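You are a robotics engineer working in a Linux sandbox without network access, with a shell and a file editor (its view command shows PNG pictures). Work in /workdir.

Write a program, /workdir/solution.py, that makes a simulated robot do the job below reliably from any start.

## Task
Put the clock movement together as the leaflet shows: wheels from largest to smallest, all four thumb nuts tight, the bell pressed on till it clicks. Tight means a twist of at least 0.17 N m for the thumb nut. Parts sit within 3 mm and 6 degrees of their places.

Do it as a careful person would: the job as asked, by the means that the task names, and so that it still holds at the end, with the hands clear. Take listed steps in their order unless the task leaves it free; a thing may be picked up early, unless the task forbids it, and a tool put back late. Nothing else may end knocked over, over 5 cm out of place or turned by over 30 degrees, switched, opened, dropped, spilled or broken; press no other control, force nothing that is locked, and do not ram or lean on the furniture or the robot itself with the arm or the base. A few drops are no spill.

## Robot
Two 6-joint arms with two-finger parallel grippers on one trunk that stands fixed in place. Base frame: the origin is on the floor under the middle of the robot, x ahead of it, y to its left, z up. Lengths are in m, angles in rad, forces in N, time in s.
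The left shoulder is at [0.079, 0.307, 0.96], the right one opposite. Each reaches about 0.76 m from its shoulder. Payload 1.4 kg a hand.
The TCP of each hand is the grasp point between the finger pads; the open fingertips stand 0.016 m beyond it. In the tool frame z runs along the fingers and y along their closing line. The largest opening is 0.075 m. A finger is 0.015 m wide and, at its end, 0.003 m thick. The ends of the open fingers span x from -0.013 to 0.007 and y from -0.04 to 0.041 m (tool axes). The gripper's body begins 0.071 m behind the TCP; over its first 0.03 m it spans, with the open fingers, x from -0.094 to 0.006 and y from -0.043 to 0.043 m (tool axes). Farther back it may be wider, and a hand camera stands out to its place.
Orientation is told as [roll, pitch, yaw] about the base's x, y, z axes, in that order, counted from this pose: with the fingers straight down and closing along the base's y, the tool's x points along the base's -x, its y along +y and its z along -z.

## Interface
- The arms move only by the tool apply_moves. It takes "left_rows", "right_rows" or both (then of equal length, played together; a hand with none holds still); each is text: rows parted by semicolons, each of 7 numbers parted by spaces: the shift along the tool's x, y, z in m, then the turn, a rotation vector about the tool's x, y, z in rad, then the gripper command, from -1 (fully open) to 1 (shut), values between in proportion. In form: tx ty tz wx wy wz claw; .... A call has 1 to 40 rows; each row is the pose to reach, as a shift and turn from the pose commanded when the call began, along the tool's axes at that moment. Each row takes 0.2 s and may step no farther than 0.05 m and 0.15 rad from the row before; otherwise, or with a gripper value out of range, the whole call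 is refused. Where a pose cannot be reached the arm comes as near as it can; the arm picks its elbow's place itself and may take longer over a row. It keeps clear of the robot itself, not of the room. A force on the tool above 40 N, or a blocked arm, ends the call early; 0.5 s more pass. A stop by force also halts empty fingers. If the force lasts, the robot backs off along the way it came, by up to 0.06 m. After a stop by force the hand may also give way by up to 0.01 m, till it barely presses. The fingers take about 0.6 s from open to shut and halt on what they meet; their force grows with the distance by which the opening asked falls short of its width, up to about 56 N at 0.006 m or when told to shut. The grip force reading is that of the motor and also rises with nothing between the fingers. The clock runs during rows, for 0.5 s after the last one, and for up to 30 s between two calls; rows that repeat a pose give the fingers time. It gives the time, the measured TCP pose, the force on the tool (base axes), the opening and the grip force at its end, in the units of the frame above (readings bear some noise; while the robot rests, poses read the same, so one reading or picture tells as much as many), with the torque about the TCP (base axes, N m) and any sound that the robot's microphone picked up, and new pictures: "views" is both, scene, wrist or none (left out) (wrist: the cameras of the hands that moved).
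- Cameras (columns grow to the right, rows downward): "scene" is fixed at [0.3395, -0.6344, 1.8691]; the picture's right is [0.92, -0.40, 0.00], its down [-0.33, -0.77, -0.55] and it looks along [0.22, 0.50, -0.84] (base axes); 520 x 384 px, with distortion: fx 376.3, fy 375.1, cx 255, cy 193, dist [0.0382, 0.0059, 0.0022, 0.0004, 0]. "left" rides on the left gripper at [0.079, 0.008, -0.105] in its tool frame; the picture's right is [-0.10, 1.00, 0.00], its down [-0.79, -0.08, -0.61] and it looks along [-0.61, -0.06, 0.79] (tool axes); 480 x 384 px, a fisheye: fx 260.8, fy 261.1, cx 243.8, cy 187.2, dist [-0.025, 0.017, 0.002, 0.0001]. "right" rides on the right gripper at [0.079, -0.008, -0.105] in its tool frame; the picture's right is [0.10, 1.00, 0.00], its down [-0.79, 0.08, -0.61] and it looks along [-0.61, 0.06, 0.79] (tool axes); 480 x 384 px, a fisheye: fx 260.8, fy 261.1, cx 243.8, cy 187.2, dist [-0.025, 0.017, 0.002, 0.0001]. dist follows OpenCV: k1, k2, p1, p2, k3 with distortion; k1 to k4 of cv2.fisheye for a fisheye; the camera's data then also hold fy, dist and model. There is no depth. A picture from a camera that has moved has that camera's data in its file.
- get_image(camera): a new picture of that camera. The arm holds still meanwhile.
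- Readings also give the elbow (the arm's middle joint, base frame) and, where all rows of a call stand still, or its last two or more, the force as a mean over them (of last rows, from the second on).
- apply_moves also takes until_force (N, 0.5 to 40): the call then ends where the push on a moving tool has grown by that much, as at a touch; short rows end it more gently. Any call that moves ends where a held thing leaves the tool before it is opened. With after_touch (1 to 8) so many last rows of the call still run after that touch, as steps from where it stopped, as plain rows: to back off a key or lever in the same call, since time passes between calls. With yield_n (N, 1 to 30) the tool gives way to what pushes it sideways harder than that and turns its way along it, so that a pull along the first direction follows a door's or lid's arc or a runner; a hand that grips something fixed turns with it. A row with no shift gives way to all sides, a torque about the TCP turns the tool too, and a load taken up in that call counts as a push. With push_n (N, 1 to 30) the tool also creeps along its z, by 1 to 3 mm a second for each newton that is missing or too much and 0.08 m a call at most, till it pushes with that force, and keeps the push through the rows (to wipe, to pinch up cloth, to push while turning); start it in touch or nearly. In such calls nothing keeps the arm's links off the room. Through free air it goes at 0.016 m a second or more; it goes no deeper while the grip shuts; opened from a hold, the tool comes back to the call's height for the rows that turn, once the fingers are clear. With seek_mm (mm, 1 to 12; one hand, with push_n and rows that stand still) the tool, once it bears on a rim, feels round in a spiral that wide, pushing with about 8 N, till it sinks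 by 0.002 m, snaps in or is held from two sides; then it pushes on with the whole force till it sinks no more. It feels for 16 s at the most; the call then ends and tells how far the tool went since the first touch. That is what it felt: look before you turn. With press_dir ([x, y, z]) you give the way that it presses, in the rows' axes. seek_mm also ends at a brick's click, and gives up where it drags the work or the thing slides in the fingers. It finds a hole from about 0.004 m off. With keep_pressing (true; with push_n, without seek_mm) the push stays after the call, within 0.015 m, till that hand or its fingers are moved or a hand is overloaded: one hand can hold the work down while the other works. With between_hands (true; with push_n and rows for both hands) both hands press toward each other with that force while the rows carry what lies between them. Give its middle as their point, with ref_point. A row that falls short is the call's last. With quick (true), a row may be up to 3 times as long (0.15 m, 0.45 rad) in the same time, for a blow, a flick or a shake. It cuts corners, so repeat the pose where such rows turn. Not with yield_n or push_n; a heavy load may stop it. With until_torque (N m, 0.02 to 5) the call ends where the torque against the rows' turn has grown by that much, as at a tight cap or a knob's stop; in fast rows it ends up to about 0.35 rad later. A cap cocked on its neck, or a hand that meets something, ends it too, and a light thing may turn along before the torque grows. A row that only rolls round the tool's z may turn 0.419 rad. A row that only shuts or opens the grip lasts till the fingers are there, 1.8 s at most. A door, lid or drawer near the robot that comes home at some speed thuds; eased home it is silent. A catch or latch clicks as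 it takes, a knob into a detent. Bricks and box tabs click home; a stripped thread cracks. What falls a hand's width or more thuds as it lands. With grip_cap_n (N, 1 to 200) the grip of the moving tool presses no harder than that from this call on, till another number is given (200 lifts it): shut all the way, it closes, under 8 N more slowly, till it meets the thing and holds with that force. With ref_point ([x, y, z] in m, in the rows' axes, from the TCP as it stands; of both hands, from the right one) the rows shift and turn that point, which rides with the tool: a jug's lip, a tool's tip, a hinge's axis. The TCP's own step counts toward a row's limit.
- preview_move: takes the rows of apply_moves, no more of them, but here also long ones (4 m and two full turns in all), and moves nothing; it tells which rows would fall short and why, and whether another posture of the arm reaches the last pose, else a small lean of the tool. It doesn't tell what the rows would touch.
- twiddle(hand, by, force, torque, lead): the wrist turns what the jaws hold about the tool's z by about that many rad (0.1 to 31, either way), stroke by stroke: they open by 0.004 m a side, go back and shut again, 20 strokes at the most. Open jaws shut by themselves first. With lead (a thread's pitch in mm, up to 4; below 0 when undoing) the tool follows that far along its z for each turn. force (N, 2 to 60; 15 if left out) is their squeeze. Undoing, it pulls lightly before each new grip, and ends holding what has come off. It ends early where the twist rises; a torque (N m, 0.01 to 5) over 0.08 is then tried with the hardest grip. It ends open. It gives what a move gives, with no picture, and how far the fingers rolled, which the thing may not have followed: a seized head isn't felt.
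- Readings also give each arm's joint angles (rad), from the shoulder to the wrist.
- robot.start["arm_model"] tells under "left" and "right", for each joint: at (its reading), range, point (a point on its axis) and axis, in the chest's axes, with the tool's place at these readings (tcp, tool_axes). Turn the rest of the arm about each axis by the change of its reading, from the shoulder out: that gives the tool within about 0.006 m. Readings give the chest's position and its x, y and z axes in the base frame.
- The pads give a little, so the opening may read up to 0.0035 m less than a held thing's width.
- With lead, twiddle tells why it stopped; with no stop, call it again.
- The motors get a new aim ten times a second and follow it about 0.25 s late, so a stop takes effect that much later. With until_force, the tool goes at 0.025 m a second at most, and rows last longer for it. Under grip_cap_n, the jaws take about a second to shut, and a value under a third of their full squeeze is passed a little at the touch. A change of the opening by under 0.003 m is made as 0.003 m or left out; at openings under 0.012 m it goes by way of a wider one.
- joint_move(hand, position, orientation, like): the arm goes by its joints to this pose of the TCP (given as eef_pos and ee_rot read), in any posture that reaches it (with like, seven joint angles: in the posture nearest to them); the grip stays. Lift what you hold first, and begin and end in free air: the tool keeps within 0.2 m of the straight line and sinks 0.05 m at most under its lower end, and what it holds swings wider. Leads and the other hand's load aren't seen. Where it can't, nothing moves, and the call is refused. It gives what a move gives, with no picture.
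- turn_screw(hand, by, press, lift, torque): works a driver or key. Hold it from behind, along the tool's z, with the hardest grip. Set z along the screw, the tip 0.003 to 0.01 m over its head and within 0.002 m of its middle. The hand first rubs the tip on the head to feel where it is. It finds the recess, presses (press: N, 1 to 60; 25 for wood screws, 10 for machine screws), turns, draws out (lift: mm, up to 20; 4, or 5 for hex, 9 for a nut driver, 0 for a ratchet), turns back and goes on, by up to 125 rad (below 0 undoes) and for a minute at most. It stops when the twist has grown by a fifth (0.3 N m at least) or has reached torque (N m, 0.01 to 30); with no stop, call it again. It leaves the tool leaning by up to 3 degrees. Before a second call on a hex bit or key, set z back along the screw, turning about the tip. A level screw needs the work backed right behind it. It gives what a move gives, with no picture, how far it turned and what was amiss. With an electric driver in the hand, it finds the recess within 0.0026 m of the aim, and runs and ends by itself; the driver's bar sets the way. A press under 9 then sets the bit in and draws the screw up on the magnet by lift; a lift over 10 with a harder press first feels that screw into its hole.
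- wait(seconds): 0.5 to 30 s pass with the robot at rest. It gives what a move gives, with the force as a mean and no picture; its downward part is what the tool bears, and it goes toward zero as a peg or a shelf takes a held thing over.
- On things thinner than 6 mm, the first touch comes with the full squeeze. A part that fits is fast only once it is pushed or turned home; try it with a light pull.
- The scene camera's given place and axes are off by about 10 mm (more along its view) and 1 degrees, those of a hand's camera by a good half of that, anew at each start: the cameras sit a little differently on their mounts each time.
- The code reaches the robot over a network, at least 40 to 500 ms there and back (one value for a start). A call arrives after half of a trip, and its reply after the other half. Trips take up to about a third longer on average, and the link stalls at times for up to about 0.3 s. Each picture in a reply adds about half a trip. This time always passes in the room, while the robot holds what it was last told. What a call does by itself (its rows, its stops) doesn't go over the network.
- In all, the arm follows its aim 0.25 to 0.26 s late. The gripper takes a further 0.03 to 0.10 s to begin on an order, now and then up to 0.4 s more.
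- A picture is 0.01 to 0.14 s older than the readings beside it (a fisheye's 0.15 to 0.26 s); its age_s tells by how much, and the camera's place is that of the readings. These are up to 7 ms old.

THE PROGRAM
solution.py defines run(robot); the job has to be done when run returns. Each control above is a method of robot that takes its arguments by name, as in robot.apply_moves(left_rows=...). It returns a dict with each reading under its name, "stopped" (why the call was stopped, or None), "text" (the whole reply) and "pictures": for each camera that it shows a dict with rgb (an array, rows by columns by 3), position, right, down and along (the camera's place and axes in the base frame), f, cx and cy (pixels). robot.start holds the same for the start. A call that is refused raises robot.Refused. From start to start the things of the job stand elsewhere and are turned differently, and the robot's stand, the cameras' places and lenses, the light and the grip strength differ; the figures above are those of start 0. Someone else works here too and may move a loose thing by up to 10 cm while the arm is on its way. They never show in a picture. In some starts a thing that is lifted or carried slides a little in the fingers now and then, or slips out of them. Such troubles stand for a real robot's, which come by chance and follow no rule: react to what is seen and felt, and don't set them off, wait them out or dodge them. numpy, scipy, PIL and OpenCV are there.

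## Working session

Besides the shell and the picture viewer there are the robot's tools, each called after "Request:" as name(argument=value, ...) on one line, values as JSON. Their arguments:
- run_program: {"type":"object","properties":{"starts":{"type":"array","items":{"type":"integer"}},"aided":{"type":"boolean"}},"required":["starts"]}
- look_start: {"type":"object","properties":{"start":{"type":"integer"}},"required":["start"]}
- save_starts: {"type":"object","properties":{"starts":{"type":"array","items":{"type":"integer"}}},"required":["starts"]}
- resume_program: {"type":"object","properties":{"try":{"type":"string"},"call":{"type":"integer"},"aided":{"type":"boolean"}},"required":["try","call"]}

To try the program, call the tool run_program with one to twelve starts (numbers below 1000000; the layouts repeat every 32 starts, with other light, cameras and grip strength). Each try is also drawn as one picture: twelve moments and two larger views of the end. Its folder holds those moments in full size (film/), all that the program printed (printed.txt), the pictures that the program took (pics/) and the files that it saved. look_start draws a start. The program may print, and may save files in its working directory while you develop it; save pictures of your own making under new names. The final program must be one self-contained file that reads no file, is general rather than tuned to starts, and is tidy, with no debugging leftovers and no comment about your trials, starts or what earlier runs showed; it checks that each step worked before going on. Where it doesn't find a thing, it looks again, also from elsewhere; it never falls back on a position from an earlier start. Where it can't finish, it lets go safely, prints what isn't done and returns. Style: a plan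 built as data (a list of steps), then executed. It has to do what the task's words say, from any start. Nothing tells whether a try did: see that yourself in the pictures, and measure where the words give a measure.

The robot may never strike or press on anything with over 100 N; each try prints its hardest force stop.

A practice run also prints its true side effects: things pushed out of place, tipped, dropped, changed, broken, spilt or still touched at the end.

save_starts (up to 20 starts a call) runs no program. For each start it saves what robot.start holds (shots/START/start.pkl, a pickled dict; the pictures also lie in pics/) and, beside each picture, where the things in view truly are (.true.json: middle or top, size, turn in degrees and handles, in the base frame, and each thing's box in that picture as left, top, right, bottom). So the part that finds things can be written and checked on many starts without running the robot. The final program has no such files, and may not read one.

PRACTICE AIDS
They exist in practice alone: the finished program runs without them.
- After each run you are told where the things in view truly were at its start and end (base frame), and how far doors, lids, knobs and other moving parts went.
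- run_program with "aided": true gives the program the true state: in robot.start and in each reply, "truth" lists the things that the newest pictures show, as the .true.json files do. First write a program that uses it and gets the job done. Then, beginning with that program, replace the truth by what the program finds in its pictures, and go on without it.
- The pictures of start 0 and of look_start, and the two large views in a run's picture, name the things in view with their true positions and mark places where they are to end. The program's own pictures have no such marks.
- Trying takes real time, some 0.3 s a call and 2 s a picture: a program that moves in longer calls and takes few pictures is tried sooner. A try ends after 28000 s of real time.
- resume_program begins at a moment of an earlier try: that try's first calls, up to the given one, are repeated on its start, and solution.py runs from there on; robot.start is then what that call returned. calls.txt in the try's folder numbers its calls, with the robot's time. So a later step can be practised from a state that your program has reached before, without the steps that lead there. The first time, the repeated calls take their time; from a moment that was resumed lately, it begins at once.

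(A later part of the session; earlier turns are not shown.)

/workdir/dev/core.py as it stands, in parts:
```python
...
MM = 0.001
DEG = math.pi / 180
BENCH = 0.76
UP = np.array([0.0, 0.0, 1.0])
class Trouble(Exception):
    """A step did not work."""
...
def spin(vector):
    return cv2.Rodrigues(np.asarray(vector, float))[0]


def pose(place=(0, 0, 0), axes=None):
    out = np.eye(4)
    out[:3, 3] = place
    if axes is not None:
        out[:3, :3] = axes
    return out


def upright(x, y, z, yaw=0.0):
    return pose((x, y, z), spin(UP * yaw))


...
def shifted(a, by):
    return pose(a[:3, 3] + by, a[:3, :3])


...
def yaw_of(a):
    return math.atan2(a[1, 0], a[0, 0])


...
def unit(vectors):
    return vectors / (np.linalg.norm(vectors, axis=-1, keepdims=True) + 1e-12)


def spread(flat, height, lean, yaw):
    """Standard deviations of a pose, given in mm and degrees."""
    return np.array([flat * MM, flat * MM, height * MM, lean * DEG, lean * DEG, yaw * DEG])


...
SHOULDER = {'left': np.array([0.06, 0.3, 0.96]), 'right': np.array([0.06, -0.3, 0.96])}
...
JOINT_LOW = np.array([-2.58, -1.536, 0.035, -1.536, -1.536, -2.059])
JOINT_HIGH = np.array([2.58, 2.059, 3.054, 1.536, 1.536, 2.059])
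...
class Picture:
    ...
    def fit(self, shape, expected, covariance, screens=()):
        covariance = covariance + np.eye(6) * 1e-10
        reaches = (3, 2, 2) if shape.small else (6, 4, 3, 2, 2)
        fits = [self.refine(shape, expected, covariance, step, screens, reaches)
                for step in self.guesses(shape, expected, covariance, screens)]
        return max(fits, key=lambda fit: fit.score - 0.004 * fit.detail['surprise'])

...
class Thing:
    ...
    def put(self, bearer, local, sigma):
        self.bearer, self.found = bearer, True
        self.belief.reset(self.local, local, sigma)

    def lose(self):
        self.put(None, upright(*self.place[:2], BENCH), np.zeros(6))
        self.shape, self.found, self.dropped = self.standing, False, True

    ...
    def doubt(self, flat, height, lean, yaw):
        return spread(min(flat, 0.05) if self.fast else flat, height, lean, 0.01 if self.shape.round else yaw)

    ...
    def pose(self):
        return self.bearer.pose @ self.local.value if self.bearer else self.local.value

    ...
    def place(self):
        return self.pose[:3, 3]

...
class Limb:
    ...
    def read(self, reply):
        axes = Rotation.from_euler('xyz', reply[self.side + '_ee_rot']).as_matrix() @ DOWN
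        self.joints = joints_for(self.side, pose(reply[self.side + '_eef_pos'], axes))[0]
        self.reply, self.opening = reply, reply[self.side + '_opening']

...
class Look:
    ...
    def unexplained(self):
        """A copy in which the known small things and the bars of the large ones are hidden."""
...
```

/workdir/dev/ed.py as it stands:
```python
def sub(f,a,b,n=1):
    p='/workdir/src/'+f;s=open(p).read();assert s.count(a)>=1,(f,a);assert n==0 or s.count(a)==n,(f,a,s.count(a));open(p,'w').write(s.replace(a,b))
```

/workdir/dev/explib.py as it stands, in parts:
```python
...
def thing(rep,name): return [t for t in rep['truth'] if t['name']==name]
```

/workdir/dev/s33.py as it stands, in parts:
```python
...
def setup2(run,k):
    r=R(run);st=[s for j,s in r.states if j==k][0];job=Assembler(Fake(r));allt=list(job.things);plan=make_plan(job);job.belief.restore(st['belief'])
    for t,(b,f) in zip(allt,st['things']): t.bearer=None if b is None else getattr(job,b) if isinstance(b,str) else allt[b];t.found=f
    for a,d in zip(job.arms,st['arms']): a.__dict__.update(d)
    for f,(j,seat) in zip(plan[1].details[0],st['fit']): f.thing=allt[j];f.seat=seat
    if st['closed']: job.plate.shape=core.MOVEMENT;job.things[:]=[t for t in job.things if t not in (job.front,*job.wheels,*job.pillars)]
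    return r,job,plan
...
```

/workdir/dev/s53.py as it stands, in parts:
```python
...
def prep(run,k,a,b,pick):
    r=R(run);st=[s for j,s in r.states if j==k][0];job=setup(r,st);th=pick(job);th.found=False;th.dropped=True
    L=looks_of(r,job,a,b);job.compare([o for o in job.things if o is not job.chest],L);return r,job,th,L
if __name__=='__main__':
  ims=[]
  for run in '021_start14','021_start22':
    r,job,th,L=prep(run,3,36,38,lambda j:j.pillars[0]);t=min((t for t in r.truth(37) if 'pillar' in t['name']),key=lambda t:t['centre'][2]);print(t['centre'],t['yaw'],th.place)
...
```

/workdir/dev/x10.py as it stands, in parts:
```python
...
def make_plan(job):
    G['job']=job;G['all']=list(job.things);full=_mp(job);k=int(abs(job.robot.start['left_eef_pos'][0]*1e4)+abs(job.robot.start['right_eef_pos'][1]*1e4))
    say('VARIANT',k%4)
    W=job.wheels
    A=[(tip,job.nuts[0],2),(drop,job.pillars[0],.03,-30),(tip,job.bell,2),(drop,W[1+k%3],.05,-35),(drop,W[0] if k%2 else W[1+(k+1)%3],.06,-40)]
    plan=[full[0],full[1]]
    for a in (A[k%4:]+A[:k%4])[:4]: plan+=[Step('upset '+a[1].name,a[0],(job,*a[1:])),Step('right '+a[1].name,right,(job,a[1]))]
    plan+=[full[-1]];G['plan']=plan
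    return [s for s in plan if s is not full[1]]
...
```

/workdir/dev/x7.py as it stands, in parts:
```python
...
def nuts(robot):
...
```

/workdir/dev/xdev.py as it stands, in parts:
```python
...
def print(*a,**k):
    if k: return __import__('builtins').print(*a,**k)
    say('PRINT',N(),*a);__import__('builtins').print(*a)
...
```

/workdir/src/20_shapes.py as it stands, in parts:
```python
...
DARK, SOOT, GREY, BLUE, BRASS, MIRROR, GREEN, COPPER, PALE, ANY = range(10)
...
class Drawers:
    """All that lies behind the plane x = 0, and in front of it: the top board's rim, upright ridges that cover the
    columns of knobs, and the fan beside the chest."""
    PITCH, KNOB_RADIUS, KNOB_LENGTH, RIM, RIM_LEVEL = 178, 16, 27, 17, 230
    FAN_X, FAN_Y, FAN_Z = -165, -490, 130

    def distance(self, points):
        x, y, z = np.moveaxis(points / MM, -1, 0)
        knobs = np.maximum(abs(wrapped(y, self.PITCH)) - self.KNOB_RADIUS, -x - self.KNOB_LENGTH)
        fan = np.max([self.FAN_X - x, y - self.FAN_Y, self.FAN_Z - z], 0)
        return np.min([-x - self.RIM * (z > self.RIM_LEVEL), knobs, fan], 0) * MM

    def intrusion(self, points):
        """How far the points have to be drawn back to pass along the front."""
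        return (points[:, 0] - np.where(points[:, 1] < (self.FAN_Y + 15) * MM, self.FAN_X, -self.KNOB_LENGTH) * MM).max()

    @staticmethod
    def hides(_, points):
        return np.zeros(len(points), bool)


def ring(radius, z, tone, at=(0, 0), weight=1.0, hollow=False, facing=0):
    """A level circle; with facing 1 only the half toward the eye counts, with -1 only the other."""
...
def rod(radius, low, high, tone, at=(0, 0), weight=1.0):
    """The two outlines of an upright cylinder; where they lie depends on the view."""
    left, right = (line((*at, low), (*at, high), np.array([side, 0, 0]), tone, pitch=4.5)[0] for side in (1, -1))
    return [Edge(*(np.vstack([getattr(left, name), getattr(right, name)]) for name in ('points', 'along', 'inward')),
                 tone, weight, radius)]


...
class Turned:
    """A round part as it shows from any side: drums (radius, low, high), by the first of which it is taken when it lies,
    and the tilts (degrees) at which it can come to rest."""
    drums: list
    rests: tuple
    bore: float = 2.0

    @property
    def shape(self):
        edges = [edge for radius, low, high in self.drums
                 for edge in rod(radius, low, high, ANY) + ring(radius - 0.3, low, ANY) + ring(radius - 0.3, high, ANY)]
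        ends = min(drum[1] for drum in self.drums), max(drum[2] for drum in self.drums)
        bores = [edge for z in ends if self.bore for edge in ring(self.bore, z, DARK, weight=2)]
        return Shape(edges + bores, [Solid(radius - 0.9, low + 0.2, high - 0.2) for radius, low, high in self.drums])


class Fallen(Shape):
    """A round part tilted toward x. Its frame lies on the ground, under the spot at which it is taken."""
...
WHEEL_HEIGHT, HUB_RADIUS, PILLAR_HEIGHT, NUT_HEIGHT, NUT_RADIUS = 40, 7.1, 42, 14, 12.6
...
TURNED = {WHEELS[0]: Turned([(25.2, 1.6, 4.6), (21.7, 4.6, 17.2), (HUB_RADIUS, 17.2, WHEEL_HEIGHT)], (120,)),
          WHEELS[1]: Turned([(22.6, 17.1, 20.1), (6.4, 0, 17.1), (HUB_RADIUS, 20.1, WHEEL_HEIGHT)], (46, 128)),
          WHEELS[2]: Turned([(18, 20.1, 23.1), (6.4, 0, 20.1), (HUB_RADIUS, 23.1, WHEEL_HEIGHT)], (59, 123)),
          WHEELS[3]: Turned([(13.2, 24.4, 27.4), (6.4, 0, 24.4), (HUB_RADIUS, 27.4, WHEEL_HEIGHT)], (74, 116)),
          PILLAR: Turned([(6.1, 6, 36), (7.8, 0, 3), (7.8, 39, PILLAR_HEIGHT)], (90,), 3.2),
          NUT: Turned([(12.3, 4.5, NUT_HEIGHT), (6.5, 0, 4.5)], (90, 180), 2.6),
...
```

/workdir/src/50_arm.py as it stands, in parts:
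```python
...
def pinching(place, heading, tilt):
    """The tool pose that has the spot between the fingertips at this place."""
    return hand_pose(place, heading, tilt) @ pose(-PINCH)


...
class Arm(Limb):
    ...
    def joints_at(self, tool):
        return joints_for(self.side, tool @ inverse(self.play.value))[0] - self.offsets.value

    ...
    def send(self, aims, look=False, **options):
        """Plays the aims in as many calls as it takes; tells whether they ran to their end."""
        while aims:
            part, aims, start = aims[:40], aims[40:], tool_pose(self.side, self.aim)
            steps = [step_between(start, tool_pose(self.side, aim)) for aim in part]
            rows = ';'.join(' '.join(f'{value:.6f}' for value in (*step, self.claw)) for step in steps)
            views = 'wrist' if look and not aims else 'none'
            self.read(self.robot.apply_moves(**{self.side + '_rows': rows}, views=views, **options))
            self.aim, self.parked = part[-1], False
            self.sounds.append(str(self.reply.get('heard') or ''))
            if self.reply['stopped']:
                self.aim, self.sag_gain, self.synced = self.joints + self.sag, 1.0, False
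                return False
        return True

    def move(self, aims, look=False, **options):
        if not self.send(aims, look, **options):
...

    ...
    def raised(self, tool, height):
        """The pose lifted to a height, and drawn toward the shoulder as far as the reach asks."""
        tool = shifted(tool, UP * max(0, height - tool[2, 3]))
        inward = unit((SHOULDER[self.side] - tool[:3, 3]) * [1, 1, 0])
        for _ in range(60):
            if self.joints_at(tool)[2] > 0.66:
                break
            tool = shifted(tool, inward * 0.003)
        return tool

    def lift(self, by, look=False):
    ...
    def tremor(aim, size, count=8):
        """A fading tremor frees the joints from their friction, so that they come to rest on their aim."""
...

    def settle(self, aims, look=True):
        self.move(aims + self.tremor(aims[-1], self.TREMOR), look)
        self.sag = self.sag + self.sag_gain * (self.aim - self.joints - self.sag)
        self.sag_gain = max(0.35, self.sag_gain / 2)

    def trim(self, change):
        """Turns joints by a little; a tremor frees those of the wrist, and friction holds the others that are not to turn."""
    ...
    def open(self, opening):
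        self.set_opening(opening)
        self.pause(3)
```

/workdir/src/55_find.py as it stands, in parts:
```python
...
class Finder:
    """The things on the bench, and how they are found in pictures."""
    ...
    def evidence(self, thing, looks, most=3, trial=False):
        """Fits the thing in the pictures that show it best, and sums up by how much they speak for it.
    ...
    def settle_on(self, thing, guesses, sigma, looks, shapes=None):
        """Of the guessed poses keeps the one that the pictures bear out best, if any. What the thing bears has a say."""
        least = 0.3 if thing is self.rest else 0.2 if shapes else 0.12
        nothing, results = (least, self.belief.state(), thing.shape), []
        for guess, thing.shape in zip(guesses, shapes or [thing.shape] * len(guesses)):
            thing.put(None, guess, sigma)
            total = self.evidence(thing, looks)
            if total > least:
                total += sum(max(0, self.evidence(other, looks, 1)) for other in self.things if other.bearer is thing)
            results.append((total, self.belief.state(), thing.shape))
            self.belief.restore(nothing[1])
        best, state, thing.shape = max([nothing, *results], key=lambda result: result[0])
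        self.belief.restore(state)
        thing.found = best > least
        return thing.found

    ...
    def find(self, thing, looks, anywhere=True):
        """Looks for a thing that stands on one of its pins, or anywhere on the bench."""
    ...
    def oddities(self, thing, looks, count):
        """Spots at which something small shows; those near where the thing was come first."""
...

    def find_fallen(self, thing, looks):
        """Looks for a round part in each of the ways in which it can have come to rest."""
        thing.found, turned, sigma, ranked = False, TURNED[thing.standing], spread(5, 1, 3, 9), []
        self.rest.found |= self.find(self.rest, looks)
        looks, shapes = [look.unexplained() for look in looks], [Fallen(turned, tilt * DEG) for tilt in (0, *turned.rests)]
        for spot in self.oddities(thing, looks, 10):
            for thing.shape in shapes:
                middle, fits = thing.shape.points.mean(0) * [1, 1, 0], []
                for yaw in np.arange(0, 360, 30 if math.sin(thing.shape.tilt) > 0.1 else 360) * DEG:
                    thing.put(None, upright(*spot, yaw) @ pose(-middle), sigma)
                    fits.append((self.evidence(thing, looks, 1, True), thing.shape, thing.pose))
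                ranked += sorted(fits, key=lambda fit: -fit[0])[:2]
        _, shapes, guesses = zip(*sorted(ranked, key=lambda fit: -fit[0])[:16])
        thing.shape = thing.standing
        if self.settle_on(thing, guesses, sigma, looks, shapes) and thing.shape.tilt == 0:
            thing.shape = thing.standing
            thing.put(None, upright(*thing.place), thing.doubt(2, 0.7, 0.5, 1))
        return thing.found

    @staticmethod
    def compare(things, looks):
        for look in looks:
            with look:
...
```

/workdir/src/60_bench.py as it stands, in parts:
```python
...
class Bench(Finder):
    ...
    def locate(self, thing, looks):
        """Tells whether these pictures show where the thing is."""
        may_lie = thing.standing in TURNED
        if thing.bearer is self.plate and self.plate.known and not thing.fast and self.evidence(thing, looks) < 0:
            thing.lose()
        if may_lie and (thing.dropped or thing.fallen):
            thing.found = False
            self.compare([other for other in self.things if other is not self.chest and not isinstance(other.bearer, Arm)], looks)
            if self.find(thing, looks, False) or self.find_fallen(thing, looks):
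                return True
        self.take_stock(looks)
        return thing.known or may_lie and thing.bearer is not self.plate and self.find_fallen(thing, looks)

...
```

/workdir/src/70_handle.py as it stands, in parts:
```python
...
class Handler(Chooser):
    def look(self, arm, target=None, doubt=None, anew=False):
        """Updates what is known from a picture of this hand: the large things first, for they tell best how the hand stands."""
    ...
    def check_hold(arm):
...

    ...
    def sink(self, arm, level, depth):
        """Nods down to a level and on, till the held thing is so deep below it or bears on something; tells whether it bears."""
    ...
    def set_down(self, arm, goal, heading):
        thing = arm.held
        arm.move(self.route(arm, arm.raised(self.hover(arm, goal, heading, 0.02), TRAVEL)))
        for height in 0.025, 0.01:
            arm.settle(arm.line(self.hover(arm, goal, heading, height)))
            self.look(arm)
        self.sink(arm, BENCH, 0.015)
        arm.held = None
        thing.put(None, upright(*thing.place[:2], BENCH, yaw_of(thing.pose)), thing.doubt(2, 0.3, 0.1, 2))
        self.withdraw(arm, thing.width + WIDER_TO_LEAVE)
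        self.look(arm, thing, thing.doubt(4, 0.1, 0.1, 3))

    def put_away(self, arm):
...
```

```bash
cd /workdir/dev; python - <<'E'
from ed import sub
sub('50_arm.py','''        """Plays the aims in as many calls as it takes; tells whether they ran to their end."""
''','''        """Plays the aims in as many calls as it takes; tells whether they ran to their end."""
        aims = [aim.clip(JOINT_LOW, JOINT_HIGH) for aim in aims]
''')
sub('50_arm.py','''        """The pose lifted to a height, and drawn toward the shoulder as far as the reach asks."""
        tool = shifted(tool, UP * max(0, height - tool[2, 3]))
        inward = unit((SHOULDER[self.side] - tool[:3, 3]) * [1, 1, 0])
        for _ in range(60):
            if self.joints_at(tool)[2] > 0.66:
                break
            tool = shifted(tool, inward * 0.003)
        return tool
''','''        """The pose lifted to a height; drawn toward the shoulder as far as the reach asks, and swung out as the wrist asks."""
        tool = shifted(tool, UP * max(0, height - tool[2, 3]))
        inward = unit((SHOULDER[self.side] - tool[:3, 3]) * [1, 1, 0])
        for _ in range(80):
            _, _, elbow, pitch, _, _ = self.joints_at(tool)
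            if pitch > JOINT_HIGH[3] - 0.08:
                tool = pose(tool[:3, 3], spin(np.cross(UP, inward) * 0.02) @ tool[:3, :3])
            elif elbow < 0.66:
                tool = shifted(tool, inward * 0.003)
            else:
                break
        return tool
''')
sub('50_arm.py','''        self.move(aims + self.tremor(aims[-1], self.TREMOR), look)
''','''        self.move(aims + self.tremor(aims[-1], self.TREMOR), look)
        if abs(self.aim - self.joints).max() > 0.13:
            self.synced = False
            raise Trouble(f'the {self.side} arm does not follow its aim')
''')
sub('70_handle.py','''        self.sink(arm, BENCH, 0.015)
        arm.held = None
''','''        self.sink(arm, BENCH, 0.015)
        self.check_hold(arm)
        if thing.place[2] > BENCH + 0.015:
            raise Trouble(f'the {thing.name} did not come down on the bench')
        arm.held = None
''')
sub('20_shapes.py','''    bore: float = 2.0

    @property
    def shape(self):
        edges = [edge for radius, low, high in self.drums
                 for edge in rod(radius, low, high, ANY) + ring(radius - 0.3, low, ANY) + ring(radius - 0.3, high, ANY)]
''','''    bore: float = 2.0
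    outline: list = None

    @property
    def shape(self):
        edges = self.outline or [edge for radius, low, high in self.drums
                                 for edge in rod(radius, low, high, ANY) + ring(radius - 0.3, low, ANY) + ring(radius - 0.3, high, ANY)]
''')
sub('20_shapes.py','''(7.8, 39, PILLAR_HEIGHT)], (90,), 3.2),''','''(7.8, 39, PILLAR_HEIGHT)], (90,), 3.2,
                         ring(7.5, 0.3, ANY) + ring(7.5, 41.7, ANY) + rod(7.7, 0, 3, BLUE) + rod(5.8, 5, 17, BLUE)
                         + rod(6.6, 18, 24, BLUE) + rod(5.8, 25, 37, BLUE) + rod(7.7, 39, PILLAR_HEIGHT, BLUE)),''')
s=open('../src/55_find.py').read();a=s.index('    def find_fallen');b=s.index('    @staticmethod\n    def compare')
s=s[:a]+'''    def find_fallen(self, thing, looks):
        """Looks for a round part in each of the ways in which it can have come to rest, its middle or an end on an oddity."""
        thing.found, was, turned, sigma, ranked = False, thing.pose, TURNED[thing.standing], spread(5, 1, 3, 9), []
        self.rest.found |= self.find(self.rest, looks)
        looks, shapes = [look.unexplained() for look in looks], [Fallen(turned, tilt * DEG) for tilt in (0, *turned.rests)]
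        for spot in self.oddities(thing, looks, 10):
            for thing.shape in shapes:
                lies, xs, fits = math.sin(thing.shape.tilt) > 0.1, thing.shape.points[:, 0], []
                for x in np.linspace(xs.min() + 0.004, xs.max() - 0.004, 3) if lies and np.ptp(xs) > 0.02 else [xs.mean()]:
                    for yaw in np.arange(0, 360, 30 if lies else 360) * DEG:
                        thing.put(None, upright(*spot, yaw) @ pose((-x, 0, 0)), sigma)
                        fits.append((self.evidence(thing, looks, 1, True), thing.shape, thing.pose))
                ranked += sorted(fits, key=lambda fit: -fit[0])[:3]
        _, shapes, guesses = zip(*sorted(ranked, key=lambda fit: -fit[0])[:16])
        thing.shape = thing.standing
        thing.put(None, was, sigma)
        if self.settle_on(thing, guesses, sigma, looks, shapes) and thing.shape.tilt == 0:
            thing.shape = thing.standing
            thing.put(None, upright(*thing.place), thing.doubt(2, 0.7, 0.5, 1))
        return thing.found

'''+s[b:]
open('../src/55_find.py','w').write(s)
sub('60_bench.py','''            if self.find(thing, looks, False) or self.find_fallen(thing, looks):
                return True
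''','''            return self.find(thing, looks, False) or self.find_fallen(thing, looks) or self.find(thing, looks)
''')
E
./build.sh; cat > s54.py <<'E'
from s53 import *
def go2(run,k,a,b,pick):
    r,job,th,L=prep(run,k,a,b,pick);t0=time.time();th.put(None,upright(*th.place[:2],BENCH),spread(1,1,1,1));th.lose()
    ev=Finder.evidence;E=[]
    def e2(s,t,looks,most=3,trial=False):
        v=ev(s,t,looks,most,trial)
        if t is th and not trial: E.append((v,t.place/MM,getattr(t.shape,'tilt',None),yaw_of(t.pose)))
        return v
    Finder.evidence=e2;ok=job.locate(th,L);Finder.evidence=ev
    print(run,len(L),ok,th.name,th.place/MM,'tilt',getattr(th.shape,'tilt',0)/DEG,'yaw',yaw_of(th.pose)/DEG,'t%.0f'%(time.time()-t0))
    seen=[]
    for v,p,t,y in sorted(E,key=lambda e:-e[0]):
        if len(seen)<4 and all(np.linalg.norm(p-q)>8 or t!=u for q,u in seen): seen.append((p,t));print('   %.2f'%v,p,None if t is None else round(t/DEG),round(y/DEG))
if __name__=='__main__':
    C={'14':('021_start14',3,36,38,lambda j:j.pillars[0]),'22':('021_start22',3,36,38,lambda j:j.pillars[0]),'1':('021_start1',5,118,123,lambda j:j.pillars[0])}
    for a in sys.argv[1:]: go2(*C[a])
E
grep -A3 "^STEP 5" ../runs/021_start1/log.txt | cut -c1-100; ./par.sh s54.py 14 22 1; ./par.sh s51.py 125 114 | grep -v "  true"; python - <<'E'
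from s33 import *
r,job,plan=setup2('020_start125',2);a=job.right
t=pinching(np.array([.42,-.34,.777]),-64*DEG,-40*DEG)
for h in (.78,.81,.85,.93):
    q=a.raised(t,h);print(q[:3,3]/MM,a.joints_at(q)/DEG,math.acos(-q[2,2])/DEG)
E
```

```text
STEP 5 119 t387 real629 right pillar
  LOOKFOR 119 pillar
  fallen? 122 3 False est [405.4  86.3 789.7] tilt 0 yaw -30
  stock 122 cc[623 -38] bb[421 290] prr[ 386 -144] bpl[363  23] fpp[ 360 -165] pp? tnn[ 372 -367] tn
021_start14 3 True pillar [457.1 239.  760.1] tilt 90.0 yaw -138.97955360869878 t25
   0.73 [457.1 239.  760.1] 90 -139
   0.00 [403.6 400.6 760. ] 90 120
   0.00 [412.1 385.9 760. ] 90 120
   0.00 [414.1 363.9 760. ] 90 -30
021_start1 4 True pillar [336.8 167.9 760. ] tilt 90.0 yaw 55.534108471095685 t29
   0.71 [336.8 167.9 760. ] 90 56
   0.11 [334.8 -49.5 789.9] 90 -11
   0.00 [330.5 -37.7 789.7] 90 0
   -0.05 [315.5  81.3 783. ] 90 -90
021_start22 3 True pillar [400.2 191.9 759.9] tilt 90.0 yaw -104.0526234047462 t26
   0.68 [400.2 191.9 759.9] 90 -104
   -0.01 [419.6 127.5 790.4] 90 0
   -0.04 [521.1 116.7 790.4] 90 120
   -0.06 [394.6 171.5 760. ] 0 0
020_start125 3 True thumb nut [460.7 -32.6 760.1] tilt 180.0 yaw 0.530339700272694 t9
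   0.60 [460.7 -32.6 760.1] 180 1
   0.35 [461.1 -34.5 760.1] 180 1
   0.22 [462.  -32.  759.9] 0 5
   0.20 [513.1  89.5 835.9] 90 -35
   0.14 [458.5 -36.  759.9] 90 -117
   0.12 [457.8 -37.9 759.8] 90 49
   0.08 [510.2  91.3 835.8] 90 141
   0.08 [516.6  93.5 836.2] 90 -56
020_start114 3 True bell [ 440.7 -334.8  758. ] tilt 125.00000000000001 yaw -124.96381689527203 t40
   0.47 [ 440.7 -334.8  758. ] 125 -125
   0.46 [ 439.1 -333.3  758. ] 125 -122
   0.45 [ 439.6 -334.   758.1] 125 -123
   0.44 [ 439.9 -333.8  758. ] 125 -123
   0.44 [ 439.5 -334.3  758.1] 125 -123
   0.43 [ 439.8 -334.5  758.1] 125 -125
   0.43 [ 438.3 -334.2  758.2] 125 -122
   0.43 [ 439.1 -334.5  758.2] 125 -123
[ 422.7 -345.6  786.8] [-22.4  68.9  59.3  81.8 -24.   34.8] 40.00000000000001
[ 422.7 -345.6  810. ] [-22.4  65.   61.   83.  -24.2  34.6] 39.382817912410545
[ 422.7 -345.6  850. ] [-22.7  56.8  65.6  82.6 -25.1  33.6] 37.124644299874895
[ 422.7 -345.6  930. ] [-23.5  41.9  70.3  82.8 -27.7  31.5] 33.30582180678239
```

```bash
cd /workdir/dev; python - <<'E'
from ed import sub
sub('55_find.py','least = 0.3 if thing is self.rest else 0.2 if shapes else 0.12','least = 0.3 if thing is self.rest else 0.25 if shapes else 0.12')
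s=open('x10.py').read()
s=s.replace("A=[(tip,job.nuts[0],2),(drop,job.pillars[0],.03,-30),(tip,job.bell,2),(drop,W[1+k%3],.05,-35),(drop,W[0] if k%2 else W[1+(k+1)%3],.06,-40)]","A=[(drop,W[1+k%3],.03,-35),(drop,job.pillars[0],.02,-30),(tip,job.bell,2),(drop,W[0] if k%2 else W[1+(k+1)%3],.04,-40)]")
open('x10.py','w').write(s)
E
./mk.sh x10.py
```

```text
(no output)
```

Request:
run_program(starts=[1,9,14,18,21,27], aided=true)

```text
start 1: the program ran to its end; ended at 309 s after 84 calls; force stops 0; side effects: none; picture: runs/022_start1/film.png
truly, at the start (base frame, m): clock back plate middle [0.375, 0.027, 0.803], turned -91.0 degrees; spring barrel middle [0.456, 0.327, 0.788], turned -84.0 degrees; large wheel middle [0.448, 0.404, 0.788], turned -84.0 degrees; middle wheel middle [0.464, 0.255, 0.788], turned -84.0 degrees; small wheel middle [0.471, 0.192, 0.788], turned -84.0 degrees; blued pillar middle [0.382, 0.376, 0.789], turned -84.0 degrees; blued pillar middle [0.388, 0.321, 0.789], turned -84.0 degrees; blued pillar middle [0.395, 0.265, 0.789], turned -84.0 degrees; blued pillar middle [0.401, 0.209, 0.789], turned -84.0 degrees; clock front plate middle [0.376, -0.16, 0.786], turned -97.0 degrees; thumb nut middle [0.478, -0.172, 0.767], turned 0.0 degrees; thumb nut middle [0.468, -0.416, 0.767], turned -141.0 degrees; thumb nut middle [0.339, -0.278, 0.767], turned -91.0 degrees; thumb nut middle [0.476, -0.304, 0.767], turned -90.0 degrees; copper bell middle [0.525, -0.074, 0.774], turned 27.0 degrees; green baize board middle [0.429, 0.296, 0.772], turned -84.0 degrees
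truly, at the end (base frame, m): clock back plate middle [0.375, 0.027, 0.803], turned -91.0 degrees; spring barrel middle [0.456, 0.327, 0.788], turned -84.0 degrees; large wheel middle [0.448, 0.404, 0.788], turned -84.0 degrees; middle wheel middle [0.325, 0.202, 0.775], turned -108.0 degrees; small wheel middle [0.472, 0.192, 0.788], turned -84.0 degrees; blued pillar middle [0.382, 0.376, 0.789], turned -83.0 degrees; blued pillar middle [0.389, 0.321, 0.789], turned -84.0 degrees; blued pillar middle [0.395, 0.265, 0.789], turned -79.0 degrees; blued pillar middle [0.401, 0.21, 0.789], turned -81.0 degrees; clock front plate middle [0.376, -0.16, 0.786], turned -97.0 degrees; thumb nut middle [0.478, -0.172, 0.767], turned 0.0 degrees; thumb nut middle [0.468, -0.416, 0.767], turned -141.0 degrees; thumb nut middle [0.339, -0.278, 0.767], turned -91.0 degrees; thumb nut middle [0.476, -0.304, 0.767], turned -90.0 degrees; copper bell middle [0.525, -0.074, 0.774], turned 27.0 degrees; green baize board middle [0.43, 0.296, 0.772], turned -84.0 degrees
truly, parts that move: sewing drawer number seven slides from 0 (shut) to 133 (open) mm: 0 at the start, 0 to 0 on the way, 0 at the end; sewing drawer number ten slides from 0 (shut) to 133 (open) mm: 0 at the start, 0 to 0 on the way, 0 at the end
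Trouble with "right middle wheel": the fingers did not get round the middle wheel
Trouble with "right middle wheel": the left arm was stopped (stopped in row 4 (left hand): the held thing left the tool; the commanded pose is now the measured one)
Trouble with "right middle wheel": the fingers did not get round the middle wheel
Not done: right middle wheel; upset pillar; right pillar; upset bell; right bell; upset small wheel; right small wheel

start 9: the program ran to its end; ended at 855 s after 219 calls; force stops 0; side effects: none; picture: runs/022_start9/film.png
truly, at the start (base frame, m): clock back plate middle [0.594, 0.082, 0.803], turned 21.0 degrees; spring barrel middle [0.515, 0.372, 0.788], turned -75.0 degrees; large wheel middle [0.495, 0.446, 0.788], turned -75.0 degrees; middle wheel middle [0.533, 0.301, 0.788], turned -75.0 degrees; small wheel middle [0.549, 0.24, 0.788], turned -75.0 degrees; blued pillar middle [0.435, 0.41, 0.789], turned -75.0 degrees; blued pillar middle [0.449, 0.356, 0.789], turned -75.0 degrees; blued pillar middle [0.463, 0.301, 0.789], turned -75.0 degrees; blued pillar middle [0.477, 0.247, 0.789], turned -75.0 degrees; clock front plate middle [0.462, -0.137, 0.786], turned -99.0 degrees; thumb nut middle [0.59, -0.157, 0.767], turned -102.0 degrees; thumb nut middle [0.658, -0.237, 0.767], turned -90.0 degrees; thumb nut middle [0.686, -0.162, 0.767], turned 69.0 degrees; thumb nut middle [0.683, -0.059, 0.767], turned -173.0 degrees; copper bell middle [0.479, -0.339, 0.774], turned -68.0 degrees; green baize board middle [0.493, 0.337, 0.772], turned -75.0 degrees
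truly, at the end (base frame, m): clock back plate middle [0.595, 0.079, 0.803], turned 22.0 degrees; spring barrel middle [0.515, 0.372, 0.788], turned -76.0 degrees; large wheel middle [0.495, 0.446, 0.788], turned -76.0 degrees; middle wheel middle [0.423, 0.196, 0.78], turned -26.0 degrees; small wheel middle [0.426, 0.131, 0.78], turned -179.0 degrees; blued pillar middle [0.421, -0.299, 0.781], turned -88.0 degrees; blued pillar middle [0.448, 0.356, 0.789], turned -76.0 degrees; blued pillar middle [0.463, 0.301, 0.789], turned -76.0 degrees; blued pillar middle [0.477, 0.247, 0.789], turned -76.0 degrees; clock front plate middle [0.463, -0.138, 0.786], turned -100.0 degrees; thumb nut middle [0.59, -0.157, 0.767], turned -102.0 degrees; thumb nut middle [0.658, -0.237, 0.767], turned -90.0 degrees; thumb nut middle [0.686, -0.162, 0.767], turned 69.0 degrees; thumb nut middle [0.683, -0.059, 0.767], turned -173.0 degrees; copper bell middle [0.47, -0.315, 0.774], turned 79.0 degrees; green baize board middle [0.492, 0.337, 0.772], turned -76.0 degrees
truly, parts that move: sewing drawer number ten slides from 0 (shut) to 133 (open) mm: 0 at the start, 0 to 0 on the way, 0 at the end
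The clock movement is put together.

start 14: the program ran to its end; ended at 1188 s after 286 calls; force stops 0; side effects: none; picture: runs/022_start14/film.png
truly, at the start (base frame, m): clock back plate middle [0.477, -0.074, 0.803], turned -90.0 degrees; spring barrel middle [0.584, 0.209, 0.788], turned -100.0 degrees; large wheel middle [0.597, 0.285, 0.788], turned -100.0 degrees; middle wheel middle [0.572, 0.137, 0.788], turned -100.0 degrees; small wheel middle [0.562, 0.075, 0.788], turned -100.0 degrees; blued pillar middle [0.526, 0.277, 0.789], turned -100.0 degrees; blued pillar middle [0.517, 0.222, 0.789], turned -100.0 degrees; blued pillar middle [0.508, 0.166, 0.789], turned -100.0 degrees; blued pillar middle [0.499, 0.111, 0.789], turned -100.0 degrees; clock front plate middle [0.478, -0.278, 0.786], turned -102.0 degrees; thumb nut middle [0.426, -0.445, 0.767], turned -169.0 degrees; thumb nut middle [0.445, -0.401, 0.767], turned 89.0 degrees; thumb nut middle [0.608, -0.284, 0.767], turned 114.0 degrees; thumb nut middle [0.649, -0.339, 0.767], turned -35.0 degrees; copper bell middle [0.505, -0.413, 0.774], turned -118.0 degrees; plate rest middle [0.485, -0.262, 0.765], turned -88.0 degrees
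truly, at the end (base frame, m): clock back plate middle [0.477, -0.074, 0.803], turned -90.0 degrees; spring barrel middle [0.429, 0.124, 0.78], turned -66.0 degrees; large wheel middle [0.596, 0.286, 0.788], turned -99.0 degrees; middle wheel middle [0.481, 0.282, 0.775], turned -20.0 degrees; small wheel middle [0.561, 0.076, 0.788], turned -99.0 degrees; blued pillar middle [0.445, 0.277, 0.781], turned -180.0 degrees; blued pillar middle [0.516, 0.222, 0.789], turned -99.0 degrees; blued pillar middle [0.507, 0.166, 0.789], turned -99.0 degrees; blued pillar middle [0.498, 0.111, 0.789], turned -99.0 degrees; clock front plate middle [0.478, -0.278, 0.786], turned -102.0 degrees; thumb nut middle [0.426, -0.445, 0.767], turned -169.0 degrees; thumb nut middle [0.445, -0.401, 0.767], turned 89.0 degrees; thumb nut middle [0.608, -0.284, 0.767], turned 114.0 degrees; thumb nut middle [0.649, -0.339, 0.767], turned -35.0 degrees; copper bell middle [0.499, -0.502, 0.774], turned -17.0 degrees; plate rest middle [0.485, -0.262, 0.765], turned -88.0 degrees
truly, parts that move: desk fan speed dial turns from 0 (shut) to 120 (open) degrees: 0 at the start, 0 to 0 on the way, 0 at the end; sewing drawer number ten slides from 0 (shut) to 133 (open) mm: 0 at the start, 0 to 0 on the way, 0 at the end
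Trouble with "upset bell": the bell was not found
Trouble with "right middle wheel": the middle wheel is not where it was
Trouble with "right middle wheel": the middle wheel is not where it was
Trouble with "right middle wheel": the middle wheel is not where it was
Not done: right middle wheel

start 18: the program ran to its end; ended at 870 s after 213 calls; force stops 0; side effects: none; picture: runs/022_start18/film.png
truly, at the start (base frame, m): clock back plate middle [0.53, 0.025, 0.803], turned -133.0 degrees; spring barrel middle [0.458, 0.326, 0.788], turned -89.0 degrees; large wheel middle [0.457, 0.403, 0.788], turned -89.0 degrees; middle wheel middle [0.459, 0.253, 0.788], turned -89.0 degrees; small wheel middle [0.46, 0.19, 0.788], turned -89.0 degrees; blued pillar middle [0.39, 0.382, 0.789], turned -89.0 degrees; blued pillar middle [0.39, 0.326, 0.789], turned -89.0 degrees; blued pillar middle [0.391, 0.27, 0.789], turned -89.0 degrees; blued pillar middle [0.392, 0.214, 0.789], turned -89.0 degrees; clock front plate middle [0.422, -0.184, 0.786], turned 103.0 degrees; thumb nut middle [0.587, -0.155, 0.767], turned 93.0 degrees; thumb nut middle [0.401, -0.393, 0.767], turned -143.0 degrees; thumb nut middle [0.54, -0.185, 0.767], turned -167.0 degrees; thumb nut middle [0.395, -0.052, 0.767], turned 37.0 degrees; copper bell middle [0.482, -0.364, 0.774], turned -93.0 degrees; green baize board middle [0.429, 0.298, 0.772], turned -89.0 degrees
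truly, at the end (base frame, m): clock back plate middle [0.53, 0.025, 0.803], turned -133.0 degrees; spring barrel middle [0.345, 0.049, 0.78], turned -89.0 degrees; large wheel middle [0.457, 0.403, 0.788], turned -89.0 degrees; middle wheel middle [0.459, 0.253, 0.788], turned -89.0 degrees; small wheel middle [0.403, 0.119, 0.78], turned -125.0 degrees; blued pillar middle [0.337, -0.263, 0.781], turned -125.0 degrees; blued pillar middle [0.39, 0.326, 0.789], turned -89.0 degrees; blued pillar middle [0.391, 0.27, 0.789], turned -89.0 degrees; blued pillar middle [0.391, 0.214, 0.789], turned -89.0 degrees; clock front plate middle [0.422, -0.184, 0.786], turned 103.0 degrees; thumb nut middle [0.587, -0.155, 0.767], turned 93.0 degrees; thumb nut middle [0.401, -0.393, 0.767], turned -143.0 degrees; thumb nut middle [0.54, -0.185, 0.767], turned -167.0 degrees; thumb nut middle [0.395, -0.052, 0.767], turned 37.0 degrees; copper bell middle [0.36, -0.341, 0.774], turned 30.0 degrees; green baize board middle [0.428, 0.298, 0.772], turned -89.0 degrees
truly, parts that move: sewing drawer number seven slides from 0 (shut) to 133 (open) mm: 0 at the start, 0 to 0 on the way, 0 at the end; sewing drawer number ten slides from 0 (shut) to 133 (open) mm: 0 at the start, 0 to 0 on the way, 0 at the end; sewing drawer number eight slides from 0 (shut) to 133 (open) mm: 0 at the start, 0 to 0 on the way, 0 at the end; sewing drawer number five slides from 0 (shut) to 133 (open) mm: 0 at the start, 0 to 0 on the way, 0 at the end
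Trouble with "upset bell": the right arm was stopped (stopped in row 5 (right hand): the held thing left the tool; the commanded pose is now the measured one)
Trouble with "right bell": the right arm was stopped (stopped in row 5 (right hand): the held thing left the tool; the commanded pose is now the measured one)
Trouble with "right small wheel": the small wheel is not where it was
The clock movement is put together.

start 21: the program ran to its end; ended at 1125 s after 255 calls; force stops 0; side effects: none; picture: runs/022_start21/film.png
truly, at the start (base frame, m): clock back plate middle [0.46, 0.086, 0.803], turned -2.0 degrees; spring barrel middle [0.562, 0.359, 0.788], turned -77.0 degrees; large wheel middle [0.544, 0.434, 0.788], turned -77.0 degrees; middle wheel middle [0.578, 0.288, 0.788], turned -77.0 degrees; small wheel middle [0.593, 0.227, 0.788], turned -77.0 degrees; blued pillar middle [0.483, 0.399, 0.789], turned -77.0 degrees; blued pillar middle [0.495, 0.345, 0.789], turned -77.0 degrees; blued pillar middle [0.508, 0.29, 0.789], turned -77.0 degrees; blued pillar middle [0.521, 0.236, 0.789], turned -77.0 degrees; clock front plate middle [0.566, -0.109, 0.776], turned -103.0 degrees; thumb nut middle [0.564, -0.302, 0.767], turned 103.0 degrees; thumb nut middle [0.385, -0.354, 0.767], turned -134.0 degrees; thumb nut middle [0.45, -0.287, 0.767], turned -131.0 degrees; thumb nut middle [0.455, -0.201, 0.767], turned -94.0 degrees; copper bell middle [0.378, -0.248, 0.774], turned 54.0 degrees; desk fan vanes middle [0.653, -0.6, 1.025], turned to 0.0 degrees (shut 0.0, open 180.0)
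truly, at the end (base frame, m): clock back plate middle [0.46, 0.086, 0.803], turned -2.0 degrees; spring barrel middle [0.562, 0.359, 0.788], turned -77.0 degrees; large wheel middle [0.545, 0.434, 0.788], turned -77.0 degrees; middle wheel middle [0.408, 0.278, 0.78], turned -122.0 degrees; small wheel middle [0.429, 0.407, 0.772], turned -16.0 degrees; blued pillar middle [0.394, 0.412, 0.781], turned -158.0 degrees; blued pillar middle [0.496, 0.344, 0.789], turned -77.0 degrees; blued pillar middle [0.508, 0.29, 0.789], turned -77.0 degrees; blued pillar middle [0.521, 0.235, 0.789], turned -77.0 degrees; clock front plate middle [0.566, -0.109, 0.776], turned -103.0 degrees; thumb nut middle [0.564, -0.302, 0.767], turned 103.0 degrees; thumb nut middle [0.385, -0.354, 0.767], turned -134.0 degrees; thumb nut middle [0.45, -0.287, 0.767], turned -131.0 degrees; thumb nut middle [0.455, -0.201, 0.767], turned -94.0 degrees; copper bell middle [0.38, -0.188, 0.774], turned 10.0 degrees; green baize board middle [0.539, 0.325, 0.772], turned -77.0 degrees
truly, parts that move: desk fan vanes turns from 0 (shut) to 180 (open) degrees: 0 at the start, 0 to 0 on the way, 0 at the end; sewing drawer number ten slides from 0 (shut) to 133 (open) mm: 0 at the start, 0 to 0 on the way, 0 at the end; desk fan speed dial turns from 0 (shut) to 120 (open) degrees: 0 at the start, 0 to 0 on the way, 0 at the end; sewing drawer number seven slides from 0 (shut) to 133 (open) mm: 0 at the start, 0 to 0 on the way, 0 at the end
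Trouble with "right small wheel": the small wheel is not where it was
Trouble with "right small wheel": the small wheel is not where it was
Trouble with "right small wheel": the small wheel is not where it was
Not done: right small wheel

start 27: the program ran to its end; ended at 954 s after 258 calls; force stops 0; side effects: none; picture: runs/022_start27/film.png
truly, at the start (base frame, m): clock back plate middle [0.614, -0.059, 0.803], turned -93.0 degrees; spring barrel middle [0.499, 0.116, 0.788], turned -89.0 degrees; large wheel middle [0.497, 0.193, 0.788], turned -89.0 degrees; middle wheel middle [0.5, 0.044, 0.788], turned -89.0 degrees; small wheel middle [0.502, -0.019, 0.788], turned -89.0 degrees; blued pillar middle [0.429, 0.172, 0.789], turned -89.0 degrees; blued pillar middle [0.431, 0.116, 0.789], turned -89.0 degrees; blued pillar middle [0.432, 0.06, 0.789], turned -89.0 degrees; blued pillar middle [0.433, 0.004, 0.789], turned -89.0 degrees; clock front plate middle [0.425, -0.313, 0.786], turned 75.0 degrees; thumb nut middle [0.538, -0.361, 0.767], turned 176.0 degrees; thumb nut middle [0.487, -0.179, 0.767], turned -148.0 degrees; thumb nut middle [0.513, -0.528, 0.767], turned 131.0 degrees; thumb nut middle [0.594, -0.293, 0.767], turned 112.0 degrees; copper bell middle [0.578, -0.44, 0.774], turned -164.0 degrees; plate rest middle [0.417, -0.326, 0.765], turned -108.0 degrees
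truly, at the end (base frame, m): 
truly, parts that move: sewing drawer number six slides from 0 (shut) to 133 (open) mm: 0 at the start, 0 to 0 on the way, 0 at the end; sewing drawer number eight slides from 0 (shut) to 133 (open) mm: 0 at the start, 0 to 0 on the way, 0 at the end; sewing drawer number ten slides from 0 (shut) to 133 (open) mm: 0 at the start, 0 to 0 on the way, 0 at the end; sewing drawer number four slides from 0 (shut) to 133 (open) mm: 0 at the start, 0 to 0 on the way, 0 at the end; sewing drawer number five slides from 0 (shut) to 133 (open) mm: 0 at the start, 0 to 0 on the way, 0 at the end
Trouble with "right small wheel": the small wheel is not where it was
The clock movement is put together.
```

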